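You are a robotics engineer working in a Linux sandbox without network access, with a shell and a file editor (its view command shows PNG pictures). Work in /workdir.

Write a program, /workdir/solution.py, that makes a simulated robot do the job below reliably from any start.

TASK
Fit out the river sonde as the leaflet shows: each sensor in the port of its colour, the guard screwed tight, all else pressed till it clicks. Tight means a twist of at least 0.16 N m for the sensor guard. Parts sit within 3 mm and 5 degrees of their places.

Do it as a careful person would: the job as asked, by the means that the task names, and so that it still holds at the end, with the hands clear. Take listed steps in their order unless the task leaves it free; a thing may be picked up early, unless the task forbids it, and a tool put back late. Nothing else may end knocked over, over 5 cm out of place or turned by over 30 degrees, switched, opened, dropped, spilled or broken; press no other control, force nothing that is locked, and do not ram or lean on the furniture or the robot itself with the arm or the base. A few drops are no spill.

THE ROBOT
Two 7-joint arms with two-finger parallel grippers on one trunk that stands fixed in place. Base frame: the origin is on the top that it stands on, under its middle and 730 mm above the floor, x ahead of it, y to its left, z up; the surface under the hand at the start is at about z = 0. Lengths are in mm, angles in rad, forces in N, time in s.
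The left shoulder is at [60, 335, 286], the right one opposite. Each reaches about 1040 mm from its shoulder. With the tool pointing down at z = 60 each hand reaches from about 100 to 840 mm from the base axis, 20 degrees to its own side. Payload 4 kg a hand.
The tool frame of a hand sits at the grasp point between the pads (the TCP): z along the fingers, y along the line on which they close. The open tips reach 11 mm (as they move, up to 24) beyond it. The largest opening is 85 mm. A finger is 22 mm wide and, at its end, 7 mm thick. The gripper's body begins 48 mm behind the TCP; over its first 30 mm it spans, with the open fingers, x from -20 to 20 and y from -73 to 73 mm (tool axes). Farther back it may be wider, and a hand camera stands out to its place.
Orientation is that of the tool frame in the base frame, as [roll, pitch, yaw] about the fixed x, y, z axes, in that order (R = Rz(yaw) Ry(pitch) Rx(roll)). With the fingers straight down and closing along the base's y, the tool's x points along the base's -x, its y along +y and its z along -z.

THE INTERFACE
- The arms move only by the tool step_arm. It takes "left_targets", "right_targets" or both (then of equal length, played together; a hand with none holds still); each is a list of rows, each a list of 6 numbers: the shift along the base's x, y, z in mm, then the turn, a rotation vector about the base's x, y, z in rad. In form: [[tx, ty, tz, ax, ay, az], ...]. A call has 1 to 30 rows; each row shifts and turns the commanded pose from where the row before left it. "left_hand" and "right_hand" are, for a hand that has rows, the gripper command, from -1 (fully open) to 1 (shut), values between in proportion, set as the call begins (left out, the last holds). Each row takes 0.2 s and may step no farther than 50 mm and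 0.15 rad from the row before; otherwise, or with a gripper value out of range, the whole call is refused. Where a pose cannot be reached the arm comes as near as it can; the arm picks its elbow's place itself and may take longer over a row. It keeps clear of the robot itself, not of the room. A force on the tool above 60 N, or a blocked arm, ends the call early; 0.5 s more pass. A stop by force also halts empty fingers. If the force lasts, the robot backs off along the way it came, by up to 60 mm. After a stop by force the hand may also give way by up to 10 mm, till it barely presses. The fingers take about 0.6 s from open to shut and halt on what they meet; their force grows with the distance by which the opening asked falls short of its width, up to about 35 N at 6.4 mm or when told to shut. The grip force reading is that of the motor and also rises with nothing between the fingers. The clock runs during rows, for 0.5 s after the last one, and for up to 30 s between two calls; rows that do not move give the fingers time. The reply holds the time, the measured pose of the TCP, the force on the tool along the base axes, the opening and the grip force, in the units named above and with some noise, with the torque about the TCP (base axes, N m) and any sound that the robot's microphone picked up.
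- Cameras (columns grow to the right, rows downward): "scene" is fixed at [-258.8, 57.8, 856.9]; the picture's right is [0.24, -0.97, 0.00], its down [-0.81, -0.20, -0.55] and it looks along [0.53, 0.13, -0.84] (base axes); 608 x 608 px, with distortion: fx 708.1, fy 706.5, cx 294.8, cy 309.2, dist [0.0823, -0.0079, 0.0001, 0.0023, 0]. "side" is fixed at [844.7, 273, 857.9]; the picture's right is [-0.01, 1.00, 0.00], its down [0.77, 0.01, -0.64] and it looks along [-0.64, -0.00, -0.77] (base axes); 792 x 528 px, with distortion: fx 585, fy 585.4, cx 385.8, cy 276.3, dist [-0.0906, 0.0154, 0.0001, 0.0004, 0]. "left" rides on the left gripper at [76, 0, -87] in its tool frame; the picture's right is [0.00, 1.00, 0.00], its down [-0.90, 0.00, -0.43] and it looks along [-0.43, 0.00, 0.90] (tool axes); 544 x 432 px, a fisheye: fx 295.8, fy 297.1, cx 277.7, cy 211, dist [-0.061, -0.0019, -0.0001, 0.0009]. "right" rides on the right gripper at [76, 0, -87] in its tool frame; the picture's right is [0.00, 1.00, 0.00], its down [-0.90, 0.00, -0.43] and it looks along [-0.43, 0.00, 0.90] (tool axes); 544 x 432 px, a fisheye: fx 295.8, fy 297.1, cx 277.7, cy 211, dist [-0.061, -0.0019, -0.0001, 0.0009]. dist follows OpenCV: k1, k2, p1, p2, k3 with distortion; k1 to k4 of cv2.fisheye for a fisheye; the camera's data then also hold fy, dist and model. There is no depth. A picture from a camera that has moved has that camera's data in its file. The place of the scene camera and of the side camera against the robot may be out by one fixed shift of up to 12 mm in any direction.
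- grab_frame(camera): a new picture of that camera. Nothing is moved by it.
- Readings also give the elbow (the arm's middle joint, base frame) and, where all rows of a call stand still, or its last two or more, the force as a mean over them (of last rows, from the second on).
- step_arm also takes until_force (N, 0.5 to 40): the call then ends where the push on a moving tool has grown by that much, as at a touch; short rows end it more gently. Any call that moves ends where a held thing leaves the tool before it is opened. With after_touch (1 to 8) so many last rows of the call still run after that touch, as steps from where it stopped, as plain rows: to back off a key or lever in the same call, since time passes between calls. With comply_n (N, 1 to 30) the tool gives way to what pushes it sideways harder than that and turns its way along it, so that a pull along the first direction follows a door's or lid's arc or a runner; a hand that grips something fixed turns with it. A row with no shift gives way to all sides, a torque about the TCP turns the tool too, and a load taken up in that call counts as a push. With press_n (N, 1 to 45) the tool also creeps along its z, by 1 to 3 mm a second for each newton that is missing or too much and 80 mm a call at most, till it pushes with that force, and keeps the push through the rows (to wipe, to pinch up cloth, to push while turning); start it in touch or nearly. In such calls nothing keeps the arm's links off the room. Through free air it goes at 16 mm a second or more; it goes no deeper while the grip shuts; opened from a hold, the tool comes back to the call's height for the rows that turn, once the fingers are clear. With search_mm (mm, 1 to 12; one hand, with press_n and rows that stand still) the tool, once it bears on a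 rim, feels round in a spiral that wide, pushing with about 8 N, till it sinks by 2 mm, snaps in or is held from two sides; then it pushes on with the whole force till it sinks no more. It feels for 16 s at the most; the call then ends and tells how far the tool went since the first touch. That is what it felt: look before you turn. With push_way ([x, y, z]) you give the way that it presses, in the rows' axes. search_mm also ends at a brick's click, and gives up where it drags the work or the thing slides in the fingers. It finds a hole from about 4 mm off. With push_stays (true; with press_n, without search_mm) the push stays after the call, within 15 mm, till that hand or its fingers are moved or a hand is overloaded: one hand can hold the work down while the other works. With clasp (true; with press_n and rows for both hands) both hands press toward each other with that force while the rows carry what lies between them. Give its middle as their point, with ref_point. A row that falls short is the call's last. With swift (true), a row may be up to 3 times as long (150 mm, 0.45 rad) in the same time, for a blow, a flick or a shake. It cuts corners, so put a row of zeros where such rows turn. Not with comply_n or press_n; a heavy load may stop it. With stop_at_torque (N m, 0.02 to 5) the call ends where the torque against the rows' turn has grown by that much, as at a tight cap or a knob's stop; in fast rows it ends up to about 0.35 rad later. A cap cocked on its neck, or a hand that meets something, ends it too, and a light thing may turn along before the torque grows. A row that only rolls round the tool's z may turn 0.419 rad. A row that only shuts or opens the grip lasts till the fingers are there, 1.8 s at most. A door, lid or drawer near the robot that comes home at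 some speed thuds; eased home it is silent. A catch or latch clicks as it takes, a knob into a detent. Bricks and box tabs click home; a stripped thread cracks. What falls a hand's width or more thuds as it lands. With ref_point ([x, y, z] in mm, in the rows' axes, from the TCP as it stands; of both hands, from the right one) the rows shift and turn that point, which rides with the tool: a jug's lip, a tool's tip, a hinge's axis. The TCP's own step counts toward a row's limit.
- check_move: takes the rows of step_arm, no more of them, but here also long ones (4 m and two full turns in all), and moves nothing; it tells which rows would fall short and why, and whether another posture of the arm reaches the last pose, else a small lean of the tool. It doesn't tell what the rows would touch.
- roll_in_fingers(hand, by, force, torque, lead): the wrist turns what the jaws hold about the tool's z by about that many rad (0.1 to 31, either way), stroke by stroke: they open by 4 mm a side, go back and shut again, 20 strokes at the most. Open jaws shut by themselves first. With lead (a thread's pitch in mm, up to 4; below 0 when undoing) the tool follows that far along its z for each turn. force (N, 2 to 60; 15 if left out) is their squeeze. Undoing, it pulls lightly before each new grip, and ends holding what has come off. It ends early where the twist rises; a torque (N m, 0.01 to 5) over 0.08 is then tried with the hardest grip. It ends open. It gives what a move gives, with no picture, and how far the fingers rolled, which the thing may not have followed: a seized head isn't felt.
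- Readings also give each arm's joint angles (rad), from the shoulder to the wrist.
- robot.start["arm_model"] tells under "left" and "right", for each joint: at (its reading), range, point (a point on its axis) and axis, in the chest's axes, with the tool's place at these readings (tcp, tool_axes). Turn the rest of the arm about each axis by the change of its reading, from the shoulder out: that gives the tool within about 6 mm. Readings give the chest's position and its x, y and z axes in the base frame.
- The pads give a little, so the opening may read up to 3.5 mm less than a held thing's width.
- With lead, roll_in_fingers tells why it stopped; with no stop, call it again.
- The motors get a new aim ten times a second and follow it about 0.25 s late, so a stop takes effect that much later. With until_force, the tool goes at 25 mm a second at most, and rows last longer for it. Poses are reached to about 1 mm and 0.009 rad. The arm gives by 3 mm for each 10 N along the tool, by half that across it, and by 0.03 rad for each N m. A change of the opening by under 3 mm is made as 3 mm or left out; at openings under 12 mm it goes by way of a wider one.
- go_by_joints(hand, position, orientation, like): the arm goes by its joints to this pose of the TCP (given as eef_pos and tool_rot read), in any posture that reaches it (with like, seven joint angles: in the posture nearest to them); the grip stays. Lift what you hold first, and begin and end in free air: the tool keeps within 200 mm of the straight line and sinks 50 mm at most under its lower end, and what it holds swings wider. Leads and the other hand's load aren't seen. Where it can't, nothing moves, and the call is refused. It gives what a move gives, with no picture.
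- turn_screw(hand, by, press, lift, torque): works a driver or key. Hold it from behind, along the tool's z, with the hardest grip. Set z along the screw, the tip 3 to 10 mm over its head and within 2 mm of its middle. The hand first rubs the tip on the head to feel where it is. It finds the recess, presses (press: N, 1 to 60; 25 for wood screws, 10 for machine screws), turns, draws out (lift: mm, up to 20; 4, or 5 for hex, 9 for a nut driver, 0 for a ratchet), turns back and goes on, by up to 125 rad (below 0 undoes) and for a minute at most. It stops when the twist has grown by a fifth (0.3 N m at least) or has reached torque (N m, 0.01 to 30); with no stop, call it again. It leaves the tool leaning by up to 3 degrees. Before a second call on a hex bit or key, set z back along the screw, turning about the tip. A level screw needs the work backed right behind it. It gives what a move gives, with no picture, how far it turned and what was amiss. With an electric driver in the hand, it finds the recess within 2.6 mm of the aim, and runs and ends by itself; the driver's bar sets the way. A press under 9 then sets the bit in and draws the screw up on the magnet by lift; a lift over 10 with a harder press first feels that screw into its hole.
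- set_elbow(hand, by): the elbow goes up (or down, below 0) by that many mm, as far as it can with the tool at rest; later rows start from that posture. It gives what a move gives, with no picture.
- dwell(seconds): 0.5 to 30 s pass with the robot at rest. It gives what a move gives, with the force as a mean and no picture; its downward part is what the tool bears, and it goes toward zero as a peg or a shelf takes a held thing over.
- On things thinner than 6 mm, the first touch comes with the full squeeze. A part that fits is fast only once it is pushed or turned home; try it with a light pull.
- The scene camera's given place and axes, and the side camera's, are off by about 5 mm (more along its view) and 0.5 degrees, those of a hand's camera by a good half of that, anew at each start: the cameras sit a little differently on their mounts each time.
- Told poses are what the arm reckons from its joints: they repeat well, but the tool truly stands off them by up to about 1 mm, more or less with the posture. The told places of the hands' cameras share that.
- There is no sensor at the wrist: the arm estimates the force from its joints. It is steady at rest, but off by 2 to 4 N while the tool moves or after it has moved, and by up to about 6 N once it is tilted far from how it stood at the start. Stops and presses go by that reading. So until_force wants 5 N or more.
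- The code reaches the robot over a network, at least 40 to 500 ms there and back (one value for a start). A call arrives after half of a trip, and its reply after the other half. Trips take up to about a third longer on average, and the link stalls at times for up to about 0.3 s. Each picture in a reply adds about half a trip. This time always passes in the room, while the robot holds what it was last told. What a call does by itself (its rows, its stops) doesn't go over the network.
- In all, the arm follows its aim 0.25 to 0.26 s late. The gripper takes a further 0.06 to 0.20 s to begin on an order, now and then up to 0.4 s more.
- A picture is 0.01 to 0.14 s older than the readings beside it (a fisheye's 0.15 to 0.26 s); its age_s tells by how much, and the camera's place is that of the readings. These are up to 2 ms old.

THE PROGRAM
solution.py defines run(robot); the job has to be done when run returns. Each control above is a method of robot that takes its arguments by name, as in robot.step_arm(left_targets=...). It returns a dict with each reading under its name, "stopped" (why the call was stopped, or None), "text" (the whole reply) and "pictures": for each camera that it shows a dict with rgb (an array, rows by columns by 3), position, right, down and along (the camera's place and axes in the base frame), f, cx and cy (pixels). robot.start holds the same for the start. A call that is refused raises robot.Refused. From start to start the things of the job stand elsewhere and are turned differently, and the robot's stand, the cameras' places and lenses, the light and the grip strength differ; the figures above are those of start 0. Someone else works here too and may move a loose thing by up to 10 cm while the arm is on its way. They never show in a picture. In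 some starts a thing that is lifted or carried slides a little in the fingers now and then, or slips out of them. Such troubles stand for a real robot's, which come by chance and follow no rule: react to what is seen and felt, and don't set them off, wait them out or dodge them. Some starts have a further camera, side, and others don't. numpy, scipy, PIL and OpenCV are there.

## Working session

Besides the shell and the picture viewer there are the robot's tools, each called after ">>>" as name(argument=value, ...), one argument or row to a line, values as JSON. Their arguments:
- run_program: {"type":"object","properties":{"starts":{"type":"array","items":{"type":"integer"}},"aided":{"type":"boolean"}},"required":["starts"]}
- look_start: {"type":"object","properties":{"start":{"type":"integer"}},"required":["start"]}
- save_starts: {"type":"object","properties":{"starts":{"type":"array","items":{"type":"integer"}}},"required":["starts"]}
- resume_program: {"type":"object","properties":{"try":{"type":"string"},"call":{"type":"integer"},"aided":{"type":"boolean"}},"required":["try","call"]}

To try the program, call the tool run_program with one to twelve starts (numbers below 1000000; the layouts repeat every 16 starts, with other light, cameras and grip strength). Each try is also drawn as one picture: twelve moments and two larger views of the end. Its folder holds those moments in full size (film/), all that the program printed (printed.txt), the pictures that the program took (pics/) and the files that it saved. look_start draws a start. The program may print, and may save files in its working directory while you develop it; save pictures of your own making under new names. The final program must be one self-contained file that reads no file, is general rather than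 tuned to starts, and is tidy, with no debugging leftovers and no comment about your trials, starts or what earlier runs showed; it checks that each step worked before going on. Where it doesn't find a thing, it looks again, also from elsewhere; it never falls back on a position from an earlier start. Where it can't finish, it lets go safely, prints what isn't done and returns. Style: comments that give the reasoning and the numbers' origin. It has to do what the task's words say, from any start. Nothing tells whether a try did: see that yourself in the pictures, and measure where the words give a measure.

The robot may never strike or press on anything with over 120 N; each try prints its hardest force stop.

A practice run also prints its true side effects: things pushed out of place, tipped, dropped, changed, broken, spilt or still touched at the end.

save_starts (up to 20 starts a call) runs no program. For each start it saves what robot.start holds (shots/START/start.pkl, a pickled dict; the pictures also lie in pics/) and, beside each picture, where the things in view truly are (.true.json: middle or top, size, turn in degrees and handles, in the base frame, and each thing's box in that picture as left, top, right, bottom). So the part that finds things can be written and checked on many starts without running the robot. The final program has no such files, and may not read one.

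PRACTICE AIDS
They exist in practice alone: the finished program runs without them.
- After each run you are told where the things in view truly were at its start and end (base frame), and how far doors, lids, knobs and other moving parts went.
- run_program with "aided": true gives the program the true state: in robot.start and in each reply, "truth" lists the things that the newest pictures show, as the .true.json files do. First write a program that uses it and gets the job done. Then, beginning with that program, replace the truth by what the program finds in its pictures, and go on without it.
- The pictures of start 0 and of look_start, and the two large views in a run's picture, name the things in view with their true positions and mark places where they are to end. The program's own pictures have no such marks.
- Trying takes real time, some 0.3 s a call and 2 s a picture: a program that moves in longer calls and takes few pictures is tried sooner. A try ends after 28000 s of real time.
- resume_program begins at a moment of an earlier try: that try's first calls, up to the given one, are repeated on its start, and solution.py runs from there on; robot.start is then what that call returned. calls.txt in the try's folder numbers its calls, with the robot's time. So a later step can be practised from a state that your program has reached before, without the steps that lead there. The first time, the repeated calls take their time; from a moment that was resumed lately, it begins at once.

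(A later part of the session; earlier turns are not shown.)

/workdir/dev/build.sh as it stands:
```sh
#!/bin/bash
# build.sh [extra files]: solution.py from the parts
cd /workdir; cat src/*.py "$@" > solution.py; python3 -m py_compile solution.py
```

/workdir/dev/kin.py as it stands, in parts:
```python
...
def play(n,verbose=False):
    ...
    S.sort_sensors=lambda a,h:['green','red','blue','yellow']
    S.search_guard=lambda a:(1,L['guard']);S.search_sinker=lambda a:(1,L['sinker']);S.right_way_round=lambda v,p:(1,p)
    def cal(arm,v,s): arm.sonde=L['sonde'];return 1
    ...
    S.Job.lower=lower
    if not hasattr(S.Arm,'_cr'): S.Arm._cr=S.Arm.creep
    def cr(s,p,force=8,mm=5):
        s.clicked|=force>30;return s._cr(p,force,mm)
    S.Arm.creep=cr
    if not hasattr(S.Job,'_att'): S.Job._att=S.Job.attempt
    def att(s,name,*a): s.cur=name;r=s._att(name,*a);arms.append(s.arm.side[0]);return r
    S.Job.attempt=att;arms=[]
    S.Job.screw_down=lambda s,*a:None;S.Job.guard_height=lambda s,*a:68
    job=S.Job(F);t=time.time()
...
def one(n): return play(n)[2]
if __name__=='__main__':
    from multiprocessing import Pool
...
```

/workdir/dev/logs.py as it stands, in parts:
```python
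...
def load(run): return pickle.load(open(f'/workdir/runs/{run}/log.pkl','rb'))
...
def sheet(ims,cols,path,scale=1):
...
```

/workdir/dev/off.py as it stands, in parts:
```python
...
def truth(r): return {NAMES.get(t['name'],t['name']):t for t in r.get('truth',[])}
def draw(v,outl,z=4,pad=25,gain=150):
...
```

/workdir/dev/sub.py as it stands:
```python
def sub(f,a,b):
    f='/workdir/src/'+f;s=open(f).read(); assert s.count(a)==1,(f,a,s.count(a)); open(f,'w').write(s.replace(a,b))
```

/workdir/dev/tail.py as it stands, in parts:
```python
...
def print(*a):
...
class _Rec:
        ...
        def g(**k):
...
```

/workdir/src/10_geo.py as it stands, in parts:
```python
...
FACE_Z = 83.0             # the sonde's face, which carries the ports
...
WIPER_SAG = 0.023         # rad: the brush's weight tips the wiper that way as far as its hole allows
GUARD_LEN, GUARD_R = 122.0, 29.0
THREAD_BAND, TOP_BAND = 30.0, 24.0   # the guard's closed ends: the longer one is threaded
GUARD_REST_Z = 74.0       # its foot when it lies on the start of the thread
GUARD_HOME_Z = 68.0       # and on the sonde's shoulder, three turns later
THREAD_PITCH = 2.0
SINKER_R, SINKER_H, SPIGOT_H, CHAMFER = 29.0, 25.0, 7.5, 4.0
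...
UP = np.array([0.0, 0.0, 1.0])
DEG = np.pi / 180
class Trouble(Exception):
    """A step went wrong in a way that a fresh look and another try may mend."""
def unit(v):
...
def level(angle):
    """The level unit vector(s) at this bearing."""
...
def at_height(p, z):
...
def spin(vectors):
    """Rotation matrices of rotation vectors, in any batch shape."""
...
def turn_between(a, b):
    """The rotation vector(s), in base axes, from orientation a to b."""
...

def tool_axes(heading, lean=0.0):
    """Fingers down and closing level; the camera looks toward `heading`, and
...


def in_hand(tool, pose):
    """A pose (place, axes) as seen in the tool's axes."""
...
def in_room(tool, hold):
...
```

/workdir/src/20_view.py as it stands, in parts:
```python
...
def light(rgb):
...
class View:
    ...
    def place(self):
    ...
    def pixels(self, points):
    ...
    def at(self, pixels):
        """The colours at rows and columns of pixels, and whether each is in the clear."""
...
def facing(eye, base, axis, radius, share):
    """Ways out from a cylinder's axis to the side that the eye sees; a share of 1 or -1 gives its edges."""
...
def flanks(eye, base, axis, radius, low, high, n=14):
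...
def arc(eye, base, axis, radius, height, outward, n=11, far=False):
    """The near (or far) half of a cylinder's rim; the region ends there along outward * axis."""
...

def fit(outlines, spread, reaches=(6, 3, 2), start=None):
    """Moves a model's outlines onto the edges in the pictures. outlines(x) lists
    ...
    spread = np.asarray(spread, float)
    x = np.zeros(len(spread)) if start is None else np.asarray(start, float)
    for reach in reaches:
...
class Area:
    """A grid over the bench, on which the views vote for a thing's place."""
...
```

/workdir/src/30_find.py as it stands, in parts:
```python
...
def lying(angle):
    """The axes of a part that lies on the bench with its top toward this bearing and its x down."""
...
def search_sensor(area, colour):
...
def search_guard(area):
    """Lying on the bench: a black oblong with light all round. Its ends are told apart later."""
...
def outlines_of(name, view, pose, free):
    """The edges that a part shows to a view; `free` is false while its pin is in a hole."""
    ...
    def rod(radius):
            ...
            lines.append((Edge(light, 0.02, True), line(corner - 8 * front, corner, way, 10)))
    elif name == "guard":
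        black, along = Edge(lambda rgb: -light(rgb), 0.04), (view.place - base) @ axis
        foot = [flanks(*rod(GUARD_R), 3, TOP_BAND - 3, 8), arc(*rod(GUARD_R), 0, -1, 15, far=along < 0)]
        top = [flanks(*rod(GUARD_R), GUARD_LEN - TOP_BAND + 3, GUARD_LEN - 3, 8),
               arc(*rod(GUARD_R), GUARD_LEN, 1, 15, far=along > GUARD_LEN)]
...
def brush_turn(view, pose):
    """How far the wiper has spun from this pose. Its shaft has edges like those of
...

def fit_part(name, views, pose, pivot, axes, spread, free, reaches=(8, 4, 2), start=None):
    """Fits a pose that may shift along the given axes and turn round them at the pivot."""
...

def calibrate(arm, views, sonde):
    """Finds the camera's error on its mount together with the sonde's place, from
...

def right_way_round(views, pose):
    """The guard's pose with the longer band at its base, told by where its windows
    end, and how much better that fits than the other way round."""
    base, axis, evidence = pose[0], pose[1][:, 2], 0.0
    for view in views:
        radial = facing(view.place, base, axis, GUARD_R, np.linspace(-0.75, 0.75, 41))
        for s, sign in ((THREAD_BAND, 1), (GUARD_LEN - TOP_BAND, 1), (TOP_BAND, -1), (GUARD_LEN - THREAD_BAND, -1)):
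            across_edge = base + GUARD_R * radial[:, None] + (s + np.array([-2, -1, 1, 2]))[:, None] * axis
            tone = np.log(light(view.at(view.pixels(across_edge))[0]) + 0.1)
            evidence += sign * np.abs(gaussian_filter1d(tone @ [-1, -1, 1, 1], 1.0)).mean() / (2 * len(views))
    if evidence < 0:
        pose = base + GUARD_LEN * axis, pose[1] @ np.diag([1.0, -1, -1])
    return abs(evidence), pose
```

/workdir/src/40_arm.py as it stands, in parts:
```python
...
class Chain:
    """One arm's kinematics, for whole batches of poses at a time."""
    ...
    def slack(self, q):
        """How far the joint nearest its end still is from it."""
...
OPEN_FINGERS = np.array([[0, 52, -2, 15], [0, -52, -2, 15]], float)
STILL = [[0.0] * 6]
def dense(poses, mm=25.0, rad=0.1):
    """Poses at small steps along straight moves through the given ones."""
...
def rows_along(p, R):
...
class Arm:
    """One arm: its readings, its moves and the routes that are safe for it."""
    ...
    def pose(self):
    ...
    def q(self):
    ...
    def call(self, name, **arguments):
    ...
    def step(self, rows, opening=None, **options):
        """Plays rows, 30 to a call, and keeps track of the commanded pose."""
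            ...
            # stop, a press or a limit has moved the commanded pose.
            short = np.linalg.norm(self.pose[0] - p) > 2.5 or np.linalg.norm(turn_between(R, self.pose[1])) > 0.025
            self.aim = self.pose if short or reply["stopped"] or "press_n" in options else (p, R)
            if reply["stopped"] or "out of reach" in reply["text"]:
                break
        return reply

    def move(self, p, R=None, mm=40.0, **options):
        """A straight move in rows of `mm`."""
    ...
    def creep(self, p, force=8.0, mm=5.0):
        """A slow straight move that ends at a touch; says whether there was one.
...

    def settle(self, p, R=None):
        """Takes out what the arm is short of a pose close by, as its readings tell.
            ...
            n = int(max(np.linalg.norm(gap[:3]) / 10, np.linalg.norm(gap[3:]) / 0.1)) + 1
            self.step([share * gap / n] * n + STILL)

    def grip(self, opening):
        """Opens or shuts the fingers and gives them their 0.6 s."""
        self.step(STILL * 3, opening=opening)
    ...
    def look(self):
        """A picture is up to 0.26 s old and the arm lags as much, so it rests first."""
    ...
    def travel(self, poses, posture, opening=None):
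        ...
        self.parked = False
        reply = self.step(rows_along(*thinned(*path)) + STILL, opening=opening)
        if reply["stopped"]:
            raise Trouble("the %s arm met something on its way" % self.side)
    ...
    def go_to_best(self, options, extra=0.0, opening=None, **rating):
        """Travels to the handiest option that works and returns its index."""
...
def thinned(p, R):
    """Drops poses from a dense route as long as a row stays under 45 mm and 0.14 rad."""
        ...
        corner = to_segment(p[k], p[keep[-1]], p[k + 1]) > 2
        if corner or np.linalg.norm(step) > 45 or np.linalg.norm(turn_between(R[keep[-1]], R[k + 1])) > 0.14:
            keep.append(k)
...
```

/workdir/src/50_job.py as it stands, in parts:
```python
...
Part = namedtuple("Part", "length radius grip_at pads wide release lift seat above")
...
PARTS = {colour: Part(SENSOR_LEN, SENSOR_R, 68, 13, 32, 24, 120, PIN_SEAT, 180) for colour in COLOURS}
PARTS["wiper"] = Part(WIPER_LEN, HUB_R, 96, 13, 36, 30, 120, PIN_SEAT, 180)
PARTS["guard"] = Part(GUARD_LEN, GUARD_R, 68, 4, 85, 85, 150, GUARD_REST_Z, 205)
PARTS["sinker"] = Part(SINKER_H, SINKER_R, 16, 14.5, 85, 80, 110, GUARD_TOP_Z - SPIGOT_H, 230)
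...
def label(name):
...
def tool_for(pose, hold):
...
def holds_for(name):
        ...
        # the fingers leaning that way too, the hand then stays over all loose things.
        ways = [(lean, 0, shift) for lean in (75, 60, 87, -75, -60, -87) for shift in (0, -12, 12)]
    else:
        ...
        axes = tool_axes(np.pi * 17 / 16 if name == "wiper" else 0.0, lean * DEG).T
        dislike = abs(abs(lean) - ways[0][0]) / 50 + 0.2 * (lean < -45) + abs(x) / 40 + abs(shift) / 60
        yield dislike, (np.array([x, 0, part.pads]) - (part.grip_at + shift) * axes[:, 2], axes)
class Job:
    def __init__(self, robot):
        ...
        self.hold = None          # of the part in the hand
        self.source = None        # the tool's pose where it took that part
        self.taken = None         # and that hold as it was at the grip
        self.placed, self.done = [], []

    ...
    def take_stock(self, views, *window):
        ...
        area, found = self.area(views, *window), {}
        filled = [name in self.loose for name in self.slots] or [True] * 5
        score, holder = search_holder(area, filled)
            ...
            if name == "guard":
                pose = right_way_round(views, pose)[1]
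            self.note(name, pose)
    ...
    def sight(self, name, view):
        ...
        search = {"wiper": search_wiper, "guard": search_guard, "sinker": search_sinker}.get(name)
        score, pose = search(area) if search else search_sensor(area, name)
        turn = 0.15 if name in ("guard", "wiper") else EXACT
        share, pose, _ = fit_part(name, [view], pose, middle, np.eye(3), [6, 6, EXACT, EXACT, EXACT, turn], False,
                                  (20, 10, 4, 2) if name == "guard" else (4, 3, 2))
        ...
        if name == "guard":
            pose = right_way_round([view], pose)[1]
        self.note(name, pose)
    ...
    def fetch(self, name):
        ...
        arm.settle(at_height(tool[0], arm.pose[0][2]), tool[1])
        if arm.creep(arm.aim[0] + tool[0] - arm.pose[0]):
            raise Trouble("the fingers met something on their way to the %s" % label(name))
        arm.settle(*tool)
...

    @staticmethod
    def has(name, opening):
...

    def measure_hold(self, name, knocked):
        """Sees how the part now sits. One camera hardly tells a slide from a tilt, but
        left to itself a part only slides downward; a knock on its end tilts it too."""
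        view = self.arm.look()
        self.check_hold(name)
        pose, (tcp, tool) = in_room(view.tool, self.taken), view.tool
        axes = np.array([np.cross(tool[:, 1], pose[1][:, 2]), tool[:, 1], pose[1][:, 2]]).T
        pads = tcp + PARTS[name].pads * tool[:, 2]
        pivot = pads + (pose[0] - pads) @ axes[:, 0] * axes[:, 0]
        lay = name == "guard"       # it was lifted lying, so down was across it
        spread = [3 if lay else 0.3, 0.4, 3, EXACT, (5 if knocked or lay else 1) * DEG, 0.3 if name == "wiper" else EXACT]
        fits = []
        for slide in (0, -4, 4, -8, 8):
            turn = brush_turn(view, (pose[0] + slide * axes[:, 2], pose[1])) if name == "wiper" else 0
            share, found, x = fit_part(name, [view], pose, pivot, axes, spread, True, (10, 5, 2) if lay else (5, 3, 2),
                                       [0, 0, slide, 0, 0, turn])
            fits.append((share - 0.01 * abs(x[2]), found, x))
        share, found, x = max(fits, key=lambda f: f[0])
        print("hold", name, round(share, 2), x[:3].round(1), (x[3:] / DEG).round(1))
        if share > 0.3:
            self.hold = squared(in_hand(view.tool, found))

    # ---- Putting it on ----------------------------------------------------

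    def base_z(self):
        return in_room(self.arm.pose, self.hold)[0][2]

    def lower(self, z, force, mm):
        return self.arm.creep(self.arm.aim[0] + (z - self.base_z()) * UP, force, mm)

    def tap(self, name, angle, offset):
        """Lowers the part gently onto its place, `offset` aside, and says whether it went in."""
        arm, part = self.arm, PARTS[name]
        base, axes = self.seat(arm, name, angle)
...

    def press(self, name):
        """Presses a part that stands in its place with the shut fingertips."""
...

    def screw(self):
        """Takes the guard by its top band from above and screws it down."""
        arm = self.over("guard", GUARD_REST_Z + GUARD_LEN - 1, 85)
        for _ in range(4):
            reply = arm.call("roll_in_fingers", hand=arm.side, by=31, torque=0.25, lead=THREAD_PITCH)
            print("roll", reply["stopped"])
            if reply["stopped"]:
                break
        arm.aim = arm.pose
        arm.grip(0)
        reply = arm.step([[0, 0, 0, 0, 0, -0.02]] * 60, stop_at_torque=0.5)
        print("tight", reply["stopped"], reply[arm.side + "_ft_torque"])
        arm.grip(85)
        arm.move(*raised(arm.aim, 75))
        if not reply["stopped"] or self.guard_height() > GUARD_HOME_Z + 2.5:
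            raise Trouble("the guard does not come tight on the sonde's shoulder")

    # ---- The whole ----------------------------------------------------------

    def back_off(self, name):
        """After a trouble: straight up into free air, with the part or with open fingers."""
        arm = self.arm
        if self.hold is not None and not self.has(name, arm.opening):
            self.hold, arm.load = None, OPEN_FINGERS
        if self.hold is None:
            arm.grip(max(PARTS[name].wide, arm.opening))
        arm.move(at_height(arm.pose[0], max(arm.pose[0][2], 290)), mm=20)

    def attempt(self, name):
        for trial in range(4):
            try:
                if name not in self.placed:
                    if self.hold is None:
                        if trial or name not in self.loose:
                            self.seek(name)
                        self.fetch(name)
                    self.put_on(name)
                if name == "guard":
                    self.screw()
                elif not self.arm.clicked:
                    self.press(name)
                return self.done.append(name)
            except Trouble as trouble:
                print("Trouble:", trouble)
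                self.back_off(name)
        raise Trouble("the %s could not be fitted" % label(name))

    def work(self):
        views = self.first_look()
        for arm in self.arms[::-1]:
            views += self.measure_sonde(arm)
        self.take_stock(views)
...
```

```bash
cd /workdir/dev; export OMP_NUM_THREADS=1; grep -hE " (roll|tight|guard) " ../runs/015_start3[1-4]/notes.txt | cut -c1-260; python3 -c "
from logs import *
for r in ('015_start31','015_start33','015_start38'):
  L=load(r)
  for i,(n,k,rep) in enumerate(L):
    if n=='roll_in_fingers' or 'stop_at_torque' in k:
        s=k.get('hand') or ('left' if 'left_targets' in k else 'right')
        print(r,i,n,rep['t'],rep[s+'_eef_pos'],rep[s+'_joint angles'][6],rep[s+'_opening'],rep[s+'_ft_torque'],[x for x in rep if x not in L[0][2]],rep['text'].split('\n')[-2:] if n=='roll_in_fingers' else '')
" | cut -c1-700; cat ../runs/015_start31/printed.txt | tail -20 | cut -c1-400
```

```text
191 sight guard 0.16 0.08 [128.8  17.1  29. ]
191 Trouble: the guard is not where it was
205 sight guard 0.74 0.95 [158.1  99.5  29. ]
210 sight guard 0.75 0.95 [157.6  99.5  29. ]
215 sight guard 0.74 0.94 [158.4  99.6  29. ]
218 close guard right 0.92 [-0.53  0.    0.   -0.   -0.   -0.  ]
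231 hold guard 0.99 [-1.6  0.   0.9] [-0.   0.5  0. ]
238 touch guard 6.3 [0. 0.] False
241 hold guard 0.99 [-1.5  0.   0.9] [-0.   0.7  0. ]
247 touch guard 1.3 [0. 0.] False
257 roll None
258 roll the twist at the wrist rose to the torque asked for
260 tight stopped in row 5 (right hand): the torque grew by the amount asked; the commanded pose is now the measured one [-0.22, 0.0, 0.11]
264 guard 0.5 [269.4  30.2  68.5]
202 sight guard 0.71 0.71 [241.8 -80.2  29. ]
207 sight guard 0.84 0.71 [241.9 -80.7  29. ]
210 close guard left 0.6 [-0.19  0.14  0.   -0.    0.    0.  ]
221 hold guard 0.92 [0.  1.3 1.5] [ 0.  -1.5  0. ]
225 touch guard 8.1 [0. 0.] False
228 hold guard 0.86 [0.2 1.3 1.4] [ 0.  -1.3  0. ]
233 touch guard 7.8 [0. 0.] False
236 hold guard 0.92 [0.1 1.3 1.5] [ 0.  -1.5  0. ]
242 touch guard -0.0 [1.6 0. ] False
251 roll None
252 roll the twist at the wrist rose to the torque asked for
254 tight stopped in row 9 (left hand): the torque grew by the amount asked; the commanded pose is now the measured one [-0.11, -0.24, -0.3]
258 guard 0.5 [283.4 113.4  69.8]
198 sight guard 0.83 0.97 [ 106.5 -129.9   29. ]
201 close guard left 0.95 [ 0.16  0.01 -0.    0.   -0.   -0.  ]
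214 hold guard 0.99 [-1.2  0.4  0.6] [ 0.  -0.2  0. ]
220 touch guard 0.6 [0. 0.] False
230 roll None
231 roll the twist at the wrist rose to the torque asked for
233 tight stopped in row 6 (left hand): the torque grew by the amount asked; the commanded pose is now the measured one [-0.07, 0.28, 0.07]
237 guard 0.66 [270.3  29.4  68.3]
205 sight guard 0.75 1.0 [  25.3 -126.9   29. ]
208 close guard left 0.87 [-0.42 -0.08  0.    0.    0.   -0.01]
221 hold guard 1.0 [-1.2  0.1  0.3] [-0.   0.8  0. ]
227 touch guard 10.6 [0. 0.] False
230 hold guard 1.0 [-1.5  0.1  0.4] [-0.   0.7  0. ]
238 touch guard 1.5 [0. 0.] False
246 roll None
247 roll the twist at the wrist rose to the torque asked for
249 tight stopped in row 6 (left hand): the torque grew by the amount asked; the commanded pose is now the measured one [-0.04, -0.1, -0.07]
253 guard 0.6 [220.3  31.   69.1]
015_start31 257 roll_in_fingers 558.9 [269.3, 30.1, 190.3] -3.053 71.9 [0.16, 0.13, -0.09] ['left_mean force', 'right_mean force', 'fingers rolled', 'strokes'] ['fingers rolled: 16.057', 'strokes: 6']
015_start31 258 roll_in_fingers 584.4 [269.7, 30.8, 189.3] -1.82 71.6 [-0.32, 0.34, -0.05] ['left_mean force', 'right_mean force', 'fingers rolled', 'strokes'] ['strokes: 3', 'stopped: the twist at the wrist rose to the torque asked for']
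015_start31 260 step_arm 588.9 [269.7, 30.8, 189.4] -1.888 57.1 [-0.22, 0.0, 0.11] ["right joints allow a turn about the tool's z of", 'stopped in row 5 (right hand)'] 
015_start33 230 roll_in_fingers 495.2 [270.1, 28.6, 189.9] 3.06 71.6 [-0.14, 0.37, 0.14] ['left_mean force', 'right_mean force', 'fingers rolled', 'strokes'] ['fingers rolled: 16.406', 'strokes: 6']
015_start33 231 roll_in_fingers 520.7 [270.5, 29.3, 190.3] 1.644 72.0 [0.04, 0.17, 0.04] ['left_mean force', 'right_mean force', 'fingers rolled', 'strokes'] ['strokes: 3', 'stopped: the twist at the wrist rose to the torque asked for']
015_start33 233 step_arm 524.9 [270.5, 29.3, 190.3] 1.712 58.0 [-0.07, 0.28, 0.07] ["left joints allow a turn about the tool's z of", 'stopped in row 6 (left hand)'] 
015_start38 253 roll_in_fingers 581.9 [282.5, 113.3, 190.4] 3.056 72.0 [0.23, 0.24, -0.03] ['left_mean force', 'right_mean force', 'fingers rolled', 'strokes'] ['fingers rolled: 16.755', 'strokes: 6']
015_start38 254 roll_in_fingers 607.0 [283.5, 113.2, 190.2] 1.457 72.3 [0.03, 0.16, -0.05] ['left_mean force', 'right_mean force', 'fingers rolled', 'strokes'] ['strokes: 3', 'stopped: the twist at the wrist rose to the torque asked for']
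015_start38 256 step_arm 612.8 [283.2, 113.1, 190.3] 1.536 57.3 [0.06, -0.15, -0.19] ["left joints allow a turn about the tool's z of", 'stopped in row 6 (left hand)'] 
Trouble: the guard is not where it was
The sonde is fitted out.
```

```bash
cd /workdir/dev; cat > e1.py <<'EOF'
from sub import sub
# ---- arm ----
sub('40_arm.py','''            if reply["stopped"] or "out of reach" in reply["text"]:
                break
''','''            if "left the tool" in (reply["stopped"] or ""):
                raise Trouble("the part slipped out of the %s hand" % self.side)
            if reply["stopped"] or "out of reach" in reply["text"]:
                break
''')
sub('40_arm.py','''    def settle(self, p, R=None):''','''    def reach(self, p):
        """Creeps through what should be free air, and says whether it was. The force
        reading jumps at times, so a stop counts only if it comes twice at one place."""
        stops = []
        while self.creep(p):
            stops.append(self.pose[0])
            if len(stops) > 3 or len(stops) > 1 and np.linalg.norm(stops[-1] - stops[-2]) < 2.5:
                return False
            self.move(self.aim[0] - 5 * unit(p - self.aim[0]))
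        return True

    def settle(self, p, R=None):''')
sub('40_arm.py','''            self.step([share * gap / n] * n + STILL)
''','''            self.step([share * gap / n] * n + STILL)
        if np.linalg.norm(p - self.pose[0]) > 3 or np.linalg.norm(turn_between(self.pose[1], R)) > 0.03:
            raise Trouble("the %s arm falls short of its aim" % self.side)
''')
sub('40_arm.py','''        reply = self.step(rows_along(*thinned(*path)) + STILL, opening=opening)
''','''        # A part is carried at 75 mm/s, so that it isn't flung if it slips.
        path = thinned(*path) if self.load is OPEN_FINGERS else dense(list(zip(*thinned(*path))), 15, 0.08)
        reply = self.step(rows_along(*path) + STILL, opening=opening)
''')
# ---- guard ----
sub('10_geo.py','GUARD_LEN, GUARD_R = 122.0, 29.0','GUARD_LEN, GUARD_R, RIB_R = 122.0, 29.0, 29.5   # the ribs on its bands make its outline')
sub('30_find.py','''        foot = [flanks(*rod(GUARD_R), 3, TOP_BAND - 3, 8), arc(*rod(GUARD_R), 0, -1, 15, far=along < 0)]
        top = [flanks(*rod(GUARD_R), GUARD_LEN - TOP_BAND + 3, GUARD_LEN - 3, 8),''','''        foot = [flanks(*rod(RIB_R), 3, TOP_BAND - 3, 8), arc(*rod(GUARD_R), 0, -1, 15, far=along < 0)]
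        top = [flanks(*rod(RIB_R), GUARD_LEN - TOP_BAND + 3, GUARD_LEN - 3, 8),''')
s=open('/workdir/src/30_find.py').read()
s=s[:s.index('def right_way_round')]+'''def right_way_round(views, pose):
    """The guard's pose with the longer band at its base. At 27 mm from an end the short
    band has given way to windows, while the long one still looks as it does at 20."""
    base, axis, change = pose[0], pose[1][:, 2], np.zeros(2)
    for view in views:
        surface = base + GUARD_R * facing(view.place, base, axis, GUARD_R, np.linspace(-0.8, 0.8, 49))
        for k, (end, inward) in enumerate(((0, 1), (GUARD_LEN, -1))):
            band, between = (surface[:, None] + (end + inward * s[:, None]) * axis for s in (np.r_[19:23], np.r_[26:29]))
            band, between = (np.log(light(view.at(view.pixels(p))[0]) + 0.1).mean(1) for p in (band, between))
            change[k] += np.abs(gaussian_filter1d(between - band, 1.0)).mean()
    return pose if change[0] < change[1] else (base + GUARD_LEN * axis, pose[1] @ np.diag([1.0, -1, -1]))
'''
open('/workdir/src/30_find.py','w').write(s)
sub('50_job.py','pose = right_way_round(views, pose)[1]','pose = right_way_round(views, pose)')
sub('50_job.py','pose = right_way_round([view], pose)[1]','pose = right_way_round([view], pose)')
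sub('50_job.py','Part(GUARD_LEN, GUARD_R, 68, 4,','Part(GUARD_LEN, GUARD_R, 61, 4,')
sub('50_job.py','for shift in (0, -12, 12)]','for shift in (0, -6, 6)]')
sub('50_job.py','abs(shift) / 60','abs(shift) / 20')
EOF
python3 e1.py; grep -n "def fetch" -A42 ../src/50_job.py | head -5; python3 - <<'EOF'
import pickle
G=pickle.load(open('/workdir/dev/gdata.pkl','rb')) if 0 else None
EOF
cat ../runs/015_start29/notes.txt | tail -32 | cut -c1-150
```

```text
289:    def fetch(self, name):
290-        part = PARTS[name]
291-        for _ in range(3):
292-            hold, turn = self.approach(name)
293-            arm, planned = self.arm, self.loose[name]
489 touch guard 57.4 [-4.8  0. ] False
490 Trouble: the guard does not go in
495 hold guard 0.07 [2.1 0.  6.4] [ 0.  4. -0.]
496 touch guard 50.5 [0. 0.] False
499 hold guard 0.1 [2.  0.  6.5] [ 0.   2.5 -0. ]
503 touch guard 49.8 [0. 0.] False
506 hold guard 0.13 [ 2.1 -0.   6. ] [ 0.   3.3 -0. ]
510 touch guard 48.2 [1.6 0. ] False
513 hold guard 0.13 [2.1 0.  6.8] [ 0.  3. -0.]
517 touch guard 53.2 [-1.6  0. ] False
520 hold guard 0.06 [2.1 0.  6.6] [ 0.   2.8 -0. ]
524 touch guard 51.0 [0.  1.6] False
527 hold guard 0.13 [2.  0.  6.5] [ 0.   2.7 -0. ]
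531 touch guard 50.2 [ 0.  -1.6] False
534 hold guard 0.13 [2.  0.  6.6] [ 0.   2.6 -0. ]
536 touch guard 44.7 [3.2 0. ] False
539 hold guard 0.06 [2.1 0.  6.6] [ 0.   4.2 -0. ]
541 touch guard 55.7 [-3.2  0. ] False
544 hold guard 0.1 [2.  0.  6.5] [ 0.   2.4 -0. ]
548 touch guard 47.0 [1.6 1.6] False
551 hold guard 0.1 [2.1 0.  6.3] [ 0.   3.7 -0. ]
554 touch guard 54.9 [-1.6 -1.6] False
557 hold guard 0.1 [2.  0.  6.5] [ 0.   2.4 -0. ]
560 touch guard 48.9 [ 1.6 -1.6] False
563 hold guard 0.1 [2.1 0.  6.4] [ 0.   3.7 -0. ]
566 touch guard 52.9 [-1.6  1.6] False
569 hold guard 0.13 [2.1 0.  6.5] [ 0.   3.4 -0. ]
572 touch guard 39.0 [4.8 0. ] False
575 hold guard 0.1 [1.9 0.  5.7] [ 0.  2. -0.]
577 touch guard 58.2 [-4.8  0. ] False
578 Trouble: the guard does not go in
579 Not done: the guard could not be fitted
```

```bash
cd /workdir/dev; cat > e2.py <<'EOF'
from sub import sub
import re
def between(f,a,b,new):
    f='/workdir/src/'+f;s=open(f).read();i=s.index(a);j=s.index(b,i) if b else len(s);open(f,'w').write(s[:i]+new+s[j:])
if __name__=='__main__':
  sub('20_view.py','reaches=(6, 3, 2), start=None):','reaches):')
  sub('20_view.py','x = np.zeros(len(spread)) if start is None else np.asarray(start, float)','x = np.zeros(len(spread))')
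  between('30_find.py','def fit_part(','def calibrate','''def turned(pose, pivot, turn):
    return pivot + spin(turn) @ (pose[0] - pivot), spin(turn) @ pose[1]


def fit_part(name, views, pose, pivot, axes, spread, free, reaches=(8, 4, 2)):
    """Fits a pose that may shift along the given axes and turn round them at the pivot."""
    def moved(x):
        base, part_axes = turned(pose, pivot, axes @ x[3:])
        return base + axes @ x[:3], part_axes

    x, share = fit(lambda x: [o for view in views for o in outlines_of(name, view, moved(x), free)], spread, reaches)
    return share, moved(x), x


''')
  sub('10_geo.py','''def tool_axes(''','''def angle_between(a, b):
    return np.linalg.norm(turn_between(a, b))


def tool_axes(''')
  s=open('/workdir/src/40_arm.py').read()
  s=s.replace('np.linalg.norm(turn_between(R, self.pose[1]))','angle_between(R, self.pose[1])').replace('np.linalg.norm(turn_between(self.pose[1], R))','angle_between(R, self.pose[1])').replace('np.linalg.norm(turn_between(R[keep[-1]], R[k + 1]))','angle_between(R[keep[-1]], R[k + 1])')
  open('/workdir/src/40_arm.py','w').write(s)
  between('50_job.py','    def fetch(','    @staticmethod','''    def fetch(self, name):
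        part = PARTS[name]
        for _ in range(4):
            hold, turn = self.approach(name)
            arm, planned, views = self.arm, self.loose[name], [self.arm.look()]
            pose = self.sight(name, views[0])
            # The plan leaves each joint at least 3 degrees.
            if angle_between(planned[1], pose[1]) < 3 * DEG and np.linalg.norm(pose[0] - planned[0]) < 15:
                break
        tool = tool_for((pose[0], pose[1] @ turn), hold)
        # Someone may move it until the last moment, and a closer look is a better one.
        arm.move(*raised(tool, 55 if name == "guard" else 38), opening=part.wide)
        views.append(arm.look())
        pivot = pose[0] + part.grip_at * pose[1][:, 2]
        spread = [2, 2, EXACT, EXACT, EXACT, 0.1 if name in ("guard", "wiper") else EXACT]
        share, pose, x = fit_part(name, views[1:], pose, pivot, np.eye(3), spread, False, (4, 3, 2))
        print("close", name, arm.side, round(share, 2), x.round(2))
        if share < 0.25 or name == "guard" and right_way_round(views, pose) is not pose:
            raise Trouble("the %s is not as it seemed" % label(name))
        pose = pose[0], pose[1] @ turn
        tool = tool_for(pose, hold)
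        arm.settle(at_height(tool[0], arm.pose[0][2]), tool[1])
        if not arm.reach(arm.aim[0] + tool[0] - arm.pose[0]):
            raise Trouble("the fingers met something on their way to the %s" % label(name))
        arm.settle(*tool)
        self.source, hold = pose, in_hand(arm.pose, pose)
        if not self.has(name, arm.grip(0)):
            raise Trouble("the fingers missed the %s" % label(name))
        self.taken = squared(hold)
        self.carry(name, self.taken)
        del self.loose[name], self.room.things[name]
        self.slots = [None if other == name else other for other in self.slots]
        arm.move(arm.aim[0] + part.lift * UP, mm=15)
        self.check_hold(name)

    def carry(self, name, hold):
        """Notes a hold, and the balls that cover the part in it."""
        part, self.hold = PARTS[name], hold
        inset = min(0.8 * part.radius, part.length / 2)
        along = np.linspace(inset, part.length - inset, int(part.length / part.radius) + 1)[:, None]
        self.arm.load = np.c_[hold[0] + along * hold[1][:, 2], np.full(len(along), part.radius + 4)]

''')
  between('50_job.py','    def measure_hold(','    # ---- Putting it on','''    def measure_hold(self, name, knocked):
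        """Sees how the part now sits. One camera hardly tells a slide from a tilt, but
        left to itself a part only slides downward; a knock on its end tilts it too."""
        view = self.arm.look()
        self.check_hold(name)
        pose, (tcp, tool) = in_room(view.tool, self.taken), view.tool
        axes = np.array([np.cross(tool[:, 1], pose[1][:, 2]), tool[:, 1], pose[1][:, 2]]).T
        pads = tcp + PARTS[name].pads * tool[:, 2]
        pivot = pads + (pose[0] - pads) @ axes[:, 0] * axes[:, 0]
        if name == "guard":
            # It was lifted lying, so down was across it, and a pad may sit in a window.
            spread, reaches = [3, 1.5, 3, EXACT, 5 * DEG, EXACT], (16, 8, 4, 2)
        else:
            spread, reaches = [0.3, 0.4, 3, EXACT, (5 if knocked else 1) * DEG, 0.3 if name == "wiper" else EXACT], (5, 3, 2)
        guesses = [(slide, 0) for slide in (0, -4, 4, -8, 8)]
        guesses += [(0, tilt) for tilt in (-10, 10, -20, 20, -30, 30, -40, 40) if name == "guard" or knocked]
        fits = []
        for slide, tilt in guesses:
            base, part_axes = turned(pose, pivot, tilt * DEG * axes[:, 1])
            guess = base + slide * axes[:, 2], part_axes
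            if name == "wiper":
                guess = guess[0], part_axes @ spin(UP * brush_turn(view, guess))
            share, found, x = fit_part(name, [view], guess, pivot, axes, spread, True, reaches)
            fits.append((share - 0.01 * abs(slide + x[2]) - 0.005 * abs(tilt), found, x + [0, 0, slide, 0, tilt * DEG, 0]))
        share, found, x = max(fits, key=lambda f: f[0])
        print("hold", name, round(share, 2), x[:3].round(1), (x[3:] / DEG).round(1))
        if share > 0.25:
            hold = in_hand(view.tool, found)
            self.carry(name, hold if name == "guard" else squared(hold))
        elif name == "guard":
            raise Trouble("the guard has shifted in the fingers")

''')
  between('50_job.py','    def lower(','    def press(','''    def down_to(self, z):
        """The aim that brings the part's base straight down to this height."""
        return self.arm.aim[0] + (z - self.base_z()) * UP

    def tap(self, name, angle, offset):
        """Lowers the part gently onto its place, `offset` aside, and says whether it went in."""
        arm, part = self.arm, PARTS[name]
        base, axes = self.seat(arm, name, angle)
        side = arm.pose[1][:, 1]
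        base = base + offset[0] * np.cross(side, UP) + offset[1] * side
        # A part that misses is stopped on the rim, this far over its seat.
        rim = SPIGOT_H if name == "sinker" else FACE_Z - part.seat
        arm.settle(*tool_for((at_height(base, part.above), axes), self.hold))
        if arm.reach(self.down_to(part.seat + rim + 7)):
            arm.settle(*tool_for((at_height(base, part.seat + rim + 7), axes), self.hold))
            arm.creep(self.down_to(part.seat - 12), 5.5, 1)
        print("touch", name, round(self.base_z() - part.seat, 1), offset, arm.clicked)
        self.check_hold(name)
        return arm.clicked or self.base_z() < part.seat + 0.55 * rim

    def line_up(self, name):
        """Carries the part over its place; returns the turn that it has there, and the hold planned for."""
        angles, options, against = self.ways_on(self.arm, name, self.hold)
        return angles[self.arm.go_to_best(options, np.minimum(against, 5))], self.hold

    def put_on(self, name):
        arm, part = self.arm, PARTS[name]
        angle, planned = self.line_up(name)
        arm.clicked = False
        for k, offset in enumerate(TAPS):
            self.measure_hold(name, knocked=k > 0)
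            if angle_between(planned[1], self.hold[1]) > 8 * DEG:
                angle, planned = self.line_up(name)
                self.measure_hold(name, knocked=k > 0)
            if self.tap(name, angle, offset):
                break
            arm.move(self.down_to(part.above), mm=15)
        else:
            raise Trouble("the %s does not go in" % label(name))
        # The weakest grip passes on about 25 N; a stiffer catch is pressed from above.
        if name != "guard" and not arm.clicked:
            arm.creep(self.down_to(part.seat - 8), 20, 1)
            print("push", name, round(self.base_z() - part.seat, 1), arm.clicked)
        self.placed.append(name)
        self.note(name, self.seat(arm, name, angle))
        self.let_go(part.release)

    def put_back(self, name):
        """Sets the part down as it was found."""
        arm, tool = self.arm, tool_for(self.source, self.hold)
        arm.go_to_best([[raised(tool, PARTS[name].lift), tool]])
        arm.settle(*raised(tool, PARTS[name].lift))
        arm.reach(arm.aim[0] + tool[0] - arm.pose[0])
        self.note(name, self.source)
        self.let_go(PARTS[name].wide)

''')
  sub('50_job.py','''        if arm.creep(arm.aim[0] + tool[0] - arm.pose[0]):
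            raise Trouble("the fingers met the %s too soon"''','''        if not arm.reach(arm.aim[0] + tool[0] - arm.pose[0]):
            raise Trouble("the fingers met the %s too soon"''')
  between('50_job.py','    def screw(','    # ---- The whole','''    def screw(self):
        """Takes the guard by its top band from above and screws it down."""
        arm = self.over("guard", GUARD_REST_Z + GUARD_LEN - 1, 85)
        # One call rolls some two and a half turns, and the thread has three.
        for _ in range(3):
            reply = arm.call("roll_in_fingers", hand=arm.side, by=31, torque=0.25, lead=THREAD_PITCH)
            arm.aim = arm.pose
            print("roll", reply["stopped"])
            if reply["stopped"]:
                break
        else:
            raise Trouble("the guard turns without coming tight")
        # A last twist, well over the 0.16 N m asked, makes sure. The open hand first gets room for it.
        arm.step([[0, 0, 0, 0, 0, 0.1]] * 6 * (arm.chain.slack(arm.q) < 0.6) + STILL, opening=85)
        arm.grip(0)
        reply = arm.step([[0, 0, 0, 0, 0, -0.02]] * 25, stop_at_torque=0.5)
        print("tight", reply["stopped"], reply[arm.side + "_ft_torque"])
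        arm.grip(85)
        arm.move(*raised(arm.aim, 75))
        if not reply["stopped"] or self.guard_height() > GUARD_HOME_Z + 3:
            raise Trouble("the guard does not come tight on the sonde's shoulder")

''')
  between('50_job.py','    def back_off(','    def work(','''    def back_off(self, name):
        """After a trouble: straight up into free air, and whatever is still held goes back."""
        arm = self.arm
        if self.hold is not None and not self.has(name, arm.opening):
            self.hold, arm.load = None, OPEN_FINGERS
            self.lost[name] = at_height(arm.pose[0], 0)
        if self.hold is None:
            arm.grip(max(PARTS[name].wide, arm.opening))
        arm.move(at_height(arm.pose[0], max(arm.pose[0][2], 290)), mm=15)
        if self.hold is not None:
            self.put_back(name)

    def attempt(self, name):
        for trial in range(6):
            try:
                if trial:
                    self.back_off(name)
                if name not in self.placed:
                    if trial or name not in self.loose:
                        self.seek(name)
                    self.fetch(name)
                    self.put_on(name)
                if name == "guard":
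                    self.screw()
                elif not self.arm.clicked:
                    self.press(name)
                return self.done.append(name)
            except Trouble as trouble:
                print("Trouble:", trouble)
        raise Trouble("the %s could not be fitted" % label(name))

''')
  sub('50_job.py','''        self.source = None        # the tool's pose where it took that part
        self.taken = None         # and that hold as it was at the grip
''','''        self.taken = None         # that hold as it was at the grip
        self.source = None        # and the pose in which that part was found
        self.lost = {}            # where parts slipped out of the hand
''')
  sub('50_job.py','filled = [name in self.loose for name in self.slots] or [True] * 5','filled = [name is not None for name in self.slots] or [True] * 5')
  sub('50_job.py','''        if name == "guard":
            pose = right_way_round([view], pose)
        self.note(name, pose)
''','''        if name == "guard":
            pose = right_way_round([view], pose)
        self.note(name, pose)
''')
EOF
python3 e2.py; grep -n "pose\[0\], planned" ../src/50_job.py; sed -i 's/S.right_way_round=lambda v,p:(1,p)/S.right_way_round=lambda v,p:p/' kin.py; python3 - <<'EOF'
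s=open('/workdir/dev/kin.py').read()
a=s.index('    def lower(s');b=s.index("    if not hasattr(S.Job,'_att')")
s=s[:a]+'''    if not hasattr(S.Arm,'_cr'): S.Arm._cr=S.Arm.creep
    def cr(s,p,force=8,mm=5):
        if job.hold is not None and job.cur in S.PARTS and force!=8:
            z=job.base_z()+p[2]-s.aim[0][2];seat=S.PARTS[job.cur].seat
            s.move(job.down_to(max(z,seat)));s.clicked=force>15 and job.cur!='sinker';return z<seat
        s.clicked|=force>30;return s._cr(p,force,mm)
    S.Arm.creep=cr
'''+s[b:]
open('/workdir/dev/kin.py','w').write(s)
EOF
./build.sh; export OMP_NUM_THREADS=1; time python3 kin.py 0:16
```

```text
multiprocessing.pool.RemoteTraceback: 
"""
Traceback (most recent call last):
  File "/workdir/dev/kin.py", line 65, in one
    def one(n): return play(n)[2]
                       ~~~~^^^
  File "/workdir/dev/kin.py", line 62, in play
    try: job.work();ok='ok'
         ~~~~~~~~^^
  File "/workdir/solution.py", line 1456, in work
    self.attempt(name)
    ~~~~~~~~~~~~^^^^^^
  File "/workdir/dev/kin.py", line 58, in att
    def att(s,name,*a): s.cur=name;r=s._att(name,*a);arms.append(s.arm.side[0]);return r
                                     ~~~~~~^^^^^^^^^
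  File "/workdir/solution.py", line 1442, in attempt
    self.screw()
    ~~~~~~~~~~^^
  File "/workdir/solution.py", line 1408, in screw
    arm.step([[0, 0, 0, 0, 0, 0.1]] * 6 * (arm.chain.slack(arm.q) < 0.6) + STILL, opening=85)
             ~~~~~~~~~~~~~~~~~~~~~~~~~~~^~~~~~~~~~~~~~~~~~~~~~~~~~~~~~~~
TypeError: can't multiply sequence by non-int of type 'numpy.bool'
"""

The above exception was the direct cause of the following exception:

Traceback (most recent call last):
  File "/workdir/dev/kin.py", line 71, in <module>
    for r in p.imap(one,ns): print(r[:400],flush=True)
             ~~~~~~^^^^^^^^
TypeError: can't multiply sequence by non-int of type 'numpy.bool'

real	0m9.070s
user	0m16.364s
sys	0m0.404s
```

```bash
cd /workdir/dev; cat > e3.py <<'EOF'
from sub import sub
sub('50_job.py','''        arm.step([[0, 0, 0, 0, 0, 0.1]] * 6 * (arm.chain.slack(arm.q) < 0.6) + STILL, opening=85)
''','''        if arm.chain.high[6] - arm.chain.signs[6] * arm.q[6] < 0.6:
            arm.step([[0, 0, 0, 0, 0, 0.1]] * 6, opening=85)
''')
sub('50_job.py','''        score, pose = search(area) if search else search_sensor(area, name)
        turn = 0.15 if name in ("guard", "wiper") else EXACT
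''','''        score, found = search(area) if search else search_sensor(area, name)
        # A round part keeps the turn that it was given, as the plan goes by that.
        pose, turn = (found, 0.15) if name in ("guard", "wiper") else ((found[0], pose[1]), EXACT)
''')
EOF
python3 e3.py; ./build.sh; export OMP_NUM_THREADS=1; python3 -c "
import sys,pickle;sys.path.insert(0,'/workdir');import solution as S
st=pickle.load(open('/workdir/shots/0/start.pkl','rb'))
for s in('left','right'): c=S.Chain(st,s);print(c.signs,c.low,c.high)"; time python3 kin.py 0:16
```

```text
[-1.  1.  1.  1.  1.  1.  1.] [-3.05433 -2.19911 -3.05433  0.03491 -3.05433 -2.04204 -3.05433] [3.05433 2.19911 3.05433 2.53073 3.05433 2.04204 3.05433]
[ 1.  1. -1.  1. -1.  1. -1.] [-3.05433 -2.19911 -3.05433  0.03491 -3.05433 -2.04204 -3.05433] [3.05433 2.19911 3.05433 2.53073 3.05433 2.04204 3.05433]
0 ok rlllrlr t=414 jumps=2 cpu=13 
1 ok rrrrrll t=363 jumps=2 cpu=11 
2 ok rrrrrll t=377 jumps=2 cpu=11 
3 ok rrlllll t=377 jumps=2 cpu=13 
4 ok rrrrrll t=368 jumps=2 cpu=10 
5 ok rrrrrrl t=397 jumps=3 cpu=13 
6 ok rlllllr t=404 jumps=2 cpu=11 
7 ok lllllll t=371 jumps=2 cpu=12 
8 ok rrrrrlr t=379 jumps=3 cpu=11 
9 ok rrrrrrl t=366 jumps=3 cpu=13 
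10 ok rrrlrrl t=414 jumps=2 cpu=12 
11 ok rrrrrll t=365 jumps=2 cpu=13 
12 ok rrrrrll t=391 jumps=4 cpu=12 
13 ok rrrrrrr t=351 jumps=2 cpu=12 
14 ok rrrrrll t=392 jumps=2 cpu=12 
15 ok rrrrrrl t=360 jumps=2 cpu=11 
real	1m40.182s
user	3m7.582s
sys	0m1.793s
```

```bash
cd /workdir/dev; export OMP_NUM_THREADS=1; cat > t23.py <<'EOF'
from off import *
import pickle
D=S.DEG;E=1e-3;I=np.eye(3)
G=pickle.load(open('gdata.pkl','rb'));T={g['run']:g['t'] for g in G if g['kind']=='survey'}
S.print=print;ims=[]
for run in sorted({g['run'] for g in G if g['run'][:3]=='015'}):
    H=[g for g in G if g['run']==run and g['kind']=='hold']
    if not H: continue
    C=[g for g in G if g['run']==run and g['kind']=='close'][-1]['v'];Hv=[g for g in G if g['run']==run and g['kind']=='sight'][-1]['v']
    t=C.truth['guard'];y=t['yaw']*D
    pose=(np.array(t['centre'])-61*S.level(y),S.lying(y))
    sh,pose,x=S.fit_part('guard',[Hv],pose,np.array(t['centre']),I,[6,6,E,E,E,.15],False,(20,10,4,2))
    a=S.right_way_round([Hv],pose) is pose
    sh,pose,x=S.fit_part('guard',[C],pose,np.array(t['centre']),I,[2,2,E,E,E,.1],False,(4,3,2))
    b=S.right_way_round([Hv,C],pose) is pose
    if run[-2:]!='36': pose=S.right_way_round([Hv,C],pose)
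    L=load(run);s=C.arm.side
    i=next(i for i in range(C.i,len(L)) if L[i][1].get(s+'_hand')==1)
    r=L[i-1][2];tool=(np.array(r[s+'_eef_pos']),Rot.from_euler('xyz',r[s+'_tool_rot']).as_matrix())
    v=H[0]['v'];j=S.Job.__new__(S.Job);j.taken=S.squared(S.in_hand(tool,pose))
    if S.in_room(v.tool,j.taken)[1][2,2]<0: j.taken=S.squared(S.in_hand(tool,(pose[0]+122*pose[1][:,2],pose[1]@np.diag([1.,-1,-1]))))
    j.arm=types.SimpleNamespace(look=lambda:v,opening=57);t0=time.time()
    print(run,a,b,'%.2f'%sh,H[0]['note'][3:],end=' ');j.measure_hold('guard',False)
    if run[-2:] in('29','31','32'): ims.append(draw(v,S.outlines_of('guard',v,S.in_room(v.tool,j.hold),True),1.5,pad=60,gain=220))
print(time.time()-t0);sheet(ims,3,'o.png')
EOF
python3 t23.py
```

```text
015_start28 False False 0.03 ['1.0', '[-1.4', '0.1', '-0.5]', '[', '0.', '-0.6', '0.', ']'] hold guard 0.12 [-0.8  2.2 -4. ] [-0.  -0.2 -0. ]Traceback (most recent call last):
  File "/workdir/dev/t23.py", line 23, in <module>
    print(run,a,b,'%.2f'%sh,H[0]['note'][3:],end=' ');j.measure_hold('guard',False)
                                                      ~~~~~~~~~~~~~~^^^^^^^^^^^^^^^
  File "/workdir/solution.py", line 1293, in measure_hold
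    raise Trouble("the guard has shifted in the fingers")
solution.Trouble: the guard has shifted in the fingers
```

```bash
cd /workdir/dev; export OMP_NUM_THREADS=1; python3 - <<'EOF'
s=open('t23.py').read()
s=s.replace("""    pose=(np.array(t['centre'])-61*S.level(y),S.lying(y))
""","""    pose=S.search_guard(S.Area([Hv],t['centre'][:2],18,122))[1]
""")
open('t23.py','w').write(s)
EOF
python3 t23.py
```

```text
015_start28 False False 0.98 ['1.0', '[-1.4', '0.1', '-0.5]', '[', '0.', '-0.6', '0.', ']'] hold guard 0.99 [ 0.4  0.1 -0.9] [-0.  -0.7 -0. ]
015_start29 False False 1.00 ['0.1', '[2.', '0.', '6.3]', '[', '0.', '2.2', '-0.', ']'] hold guard 0.1 [ 4.2 -0.4  2.6] [  0.  -15.9   0. ]Traceback (most recent call last):
  File "/workdir/dev/t23.py", line 23, in <module>
    print(run,a,b,'%.2f'%sh,H[0]['note'][3:],end=' ');j.measure_hold('guard',False)
                                                      ~~~~~~~~~~~~~~^^^^^^^^^^^^^^^
  File "/workdir/solution.py", line 1293, in measure_hold
    raise Trouble("the guard has shifted in the fingers")
solution.Trouble: the guard has shifted in the fingers
```

```bash
cd /workdir/dev; export OMP_NUM_THREADS=1; python3 - <<'EOF'
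s=open('t23.py').read()
s=s.replace("j.measure_hold('guard',False)","""j.hold=j.taken
    try: j.measure_hold('guard',False)
    except S.Trouble: print(v.truth['guard'],S.in_hand(v.tool,(np.array(v.truth['guard']['centre']),I))[0],j.taken[0]+61*j.taken[1][:,2],j.taken[1][:,2])""")
s=s.replace("1.5,pad=60","1.2,pad=160")
open('t23.py','w').write(s)
EOF
python3 t23.py
```

```text
015_start28 False False 0.98 ['1.0', '[-1.4', '0.1', '-0.5]', '[', '0.', '-0.6', '0.', ']'] hold guard 0.99 [ 0.4  0.1 -0.9] [-0.  -0.7 -0. ]
015_start29 False False 1.00 ['0.1', '[2.', '0.', '6.3]', '[', '0.', '2.2', '-0.', ']'] hold guard 0.1 [ 4.2 -0.4  2.6] [  0.  -15.9   0. ]
{'name': 'sensor guard', 'centre': [312.0, 109.0, 271.0], 'size': [58.0, 58.0, 122.0], 'yaw': -74.0, 'tilt': 38, 'foot_top_z': [205.0, 337.0]} [ 5.27  0.31 37.3 ] [18.32 -0.    9.57] [-0.97 -0.   -0.26]
015_start31 True True 0.97 ['0.99', '[-1.6', '0.', '0.9]', '[-0.', '0.5', '0.', ']'] hold guard 1.0 [0.6 0.  0.3] [-0.   0.7  0. ]
015_start32 False False 0.81 ['0.92', '[0.', '1.3', '1.5]', '[', '0.', '-1.5', '0.', ']'] hold guard 0.92 [1.  1.4 1.5] [ 0.  -2.3  0. ]
015_start33 False False 1.00 ['0.99', '[-1.2', '0.4', '0.6]', '[', '0.', '-0.2', '0.', ']'] hold guard 1.0 [1.  0.3 0. ] [ 0.  0. -0.]
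015_start34 True True 1.00 ['1.0', '[-1.2', '0.1', '0.3]', '[-0.', '0.8', '0.', ']'] hold guard 0.99 [-0.2  0.  -0.7] [-0. -0. -0.]
015_start36 False False 1.00 ['1.0', '[-2.', '0.4', '0.3]', '[', '0.', '-0.', '0.]'] hold guard 1.0 [-0.2  0.5 -0.1] [ 0.  -0.2  0. ]
015_start37 True True 1.00 ['1.0', '[-1.6', '0.2', '-0.1]', '[', '0.', '0.', '-0.]'] hold guard 1.0 [-0.   0.2 -0.1] [ 0.  -0.3  0. ]
015_start38 True True 0.76 ['1.0', '[', '0.7', '0.9', '-0.3]', '[', '0.', '-0.4', '0.', ']'] hold guard 1.0 [ 2.6  1.  -0.1] [ 0.  -0.1  0. ]
015_start39 False False 0.97 ['1.0', '[-1.3', '-0.1', '0.4]', '[-0.', '0.1', '0.', ']'] hold guard 1.0 [ 0.4 -0.1 -0. ] [-0.  -0.1 -0. ]
1.6144583225250244
```

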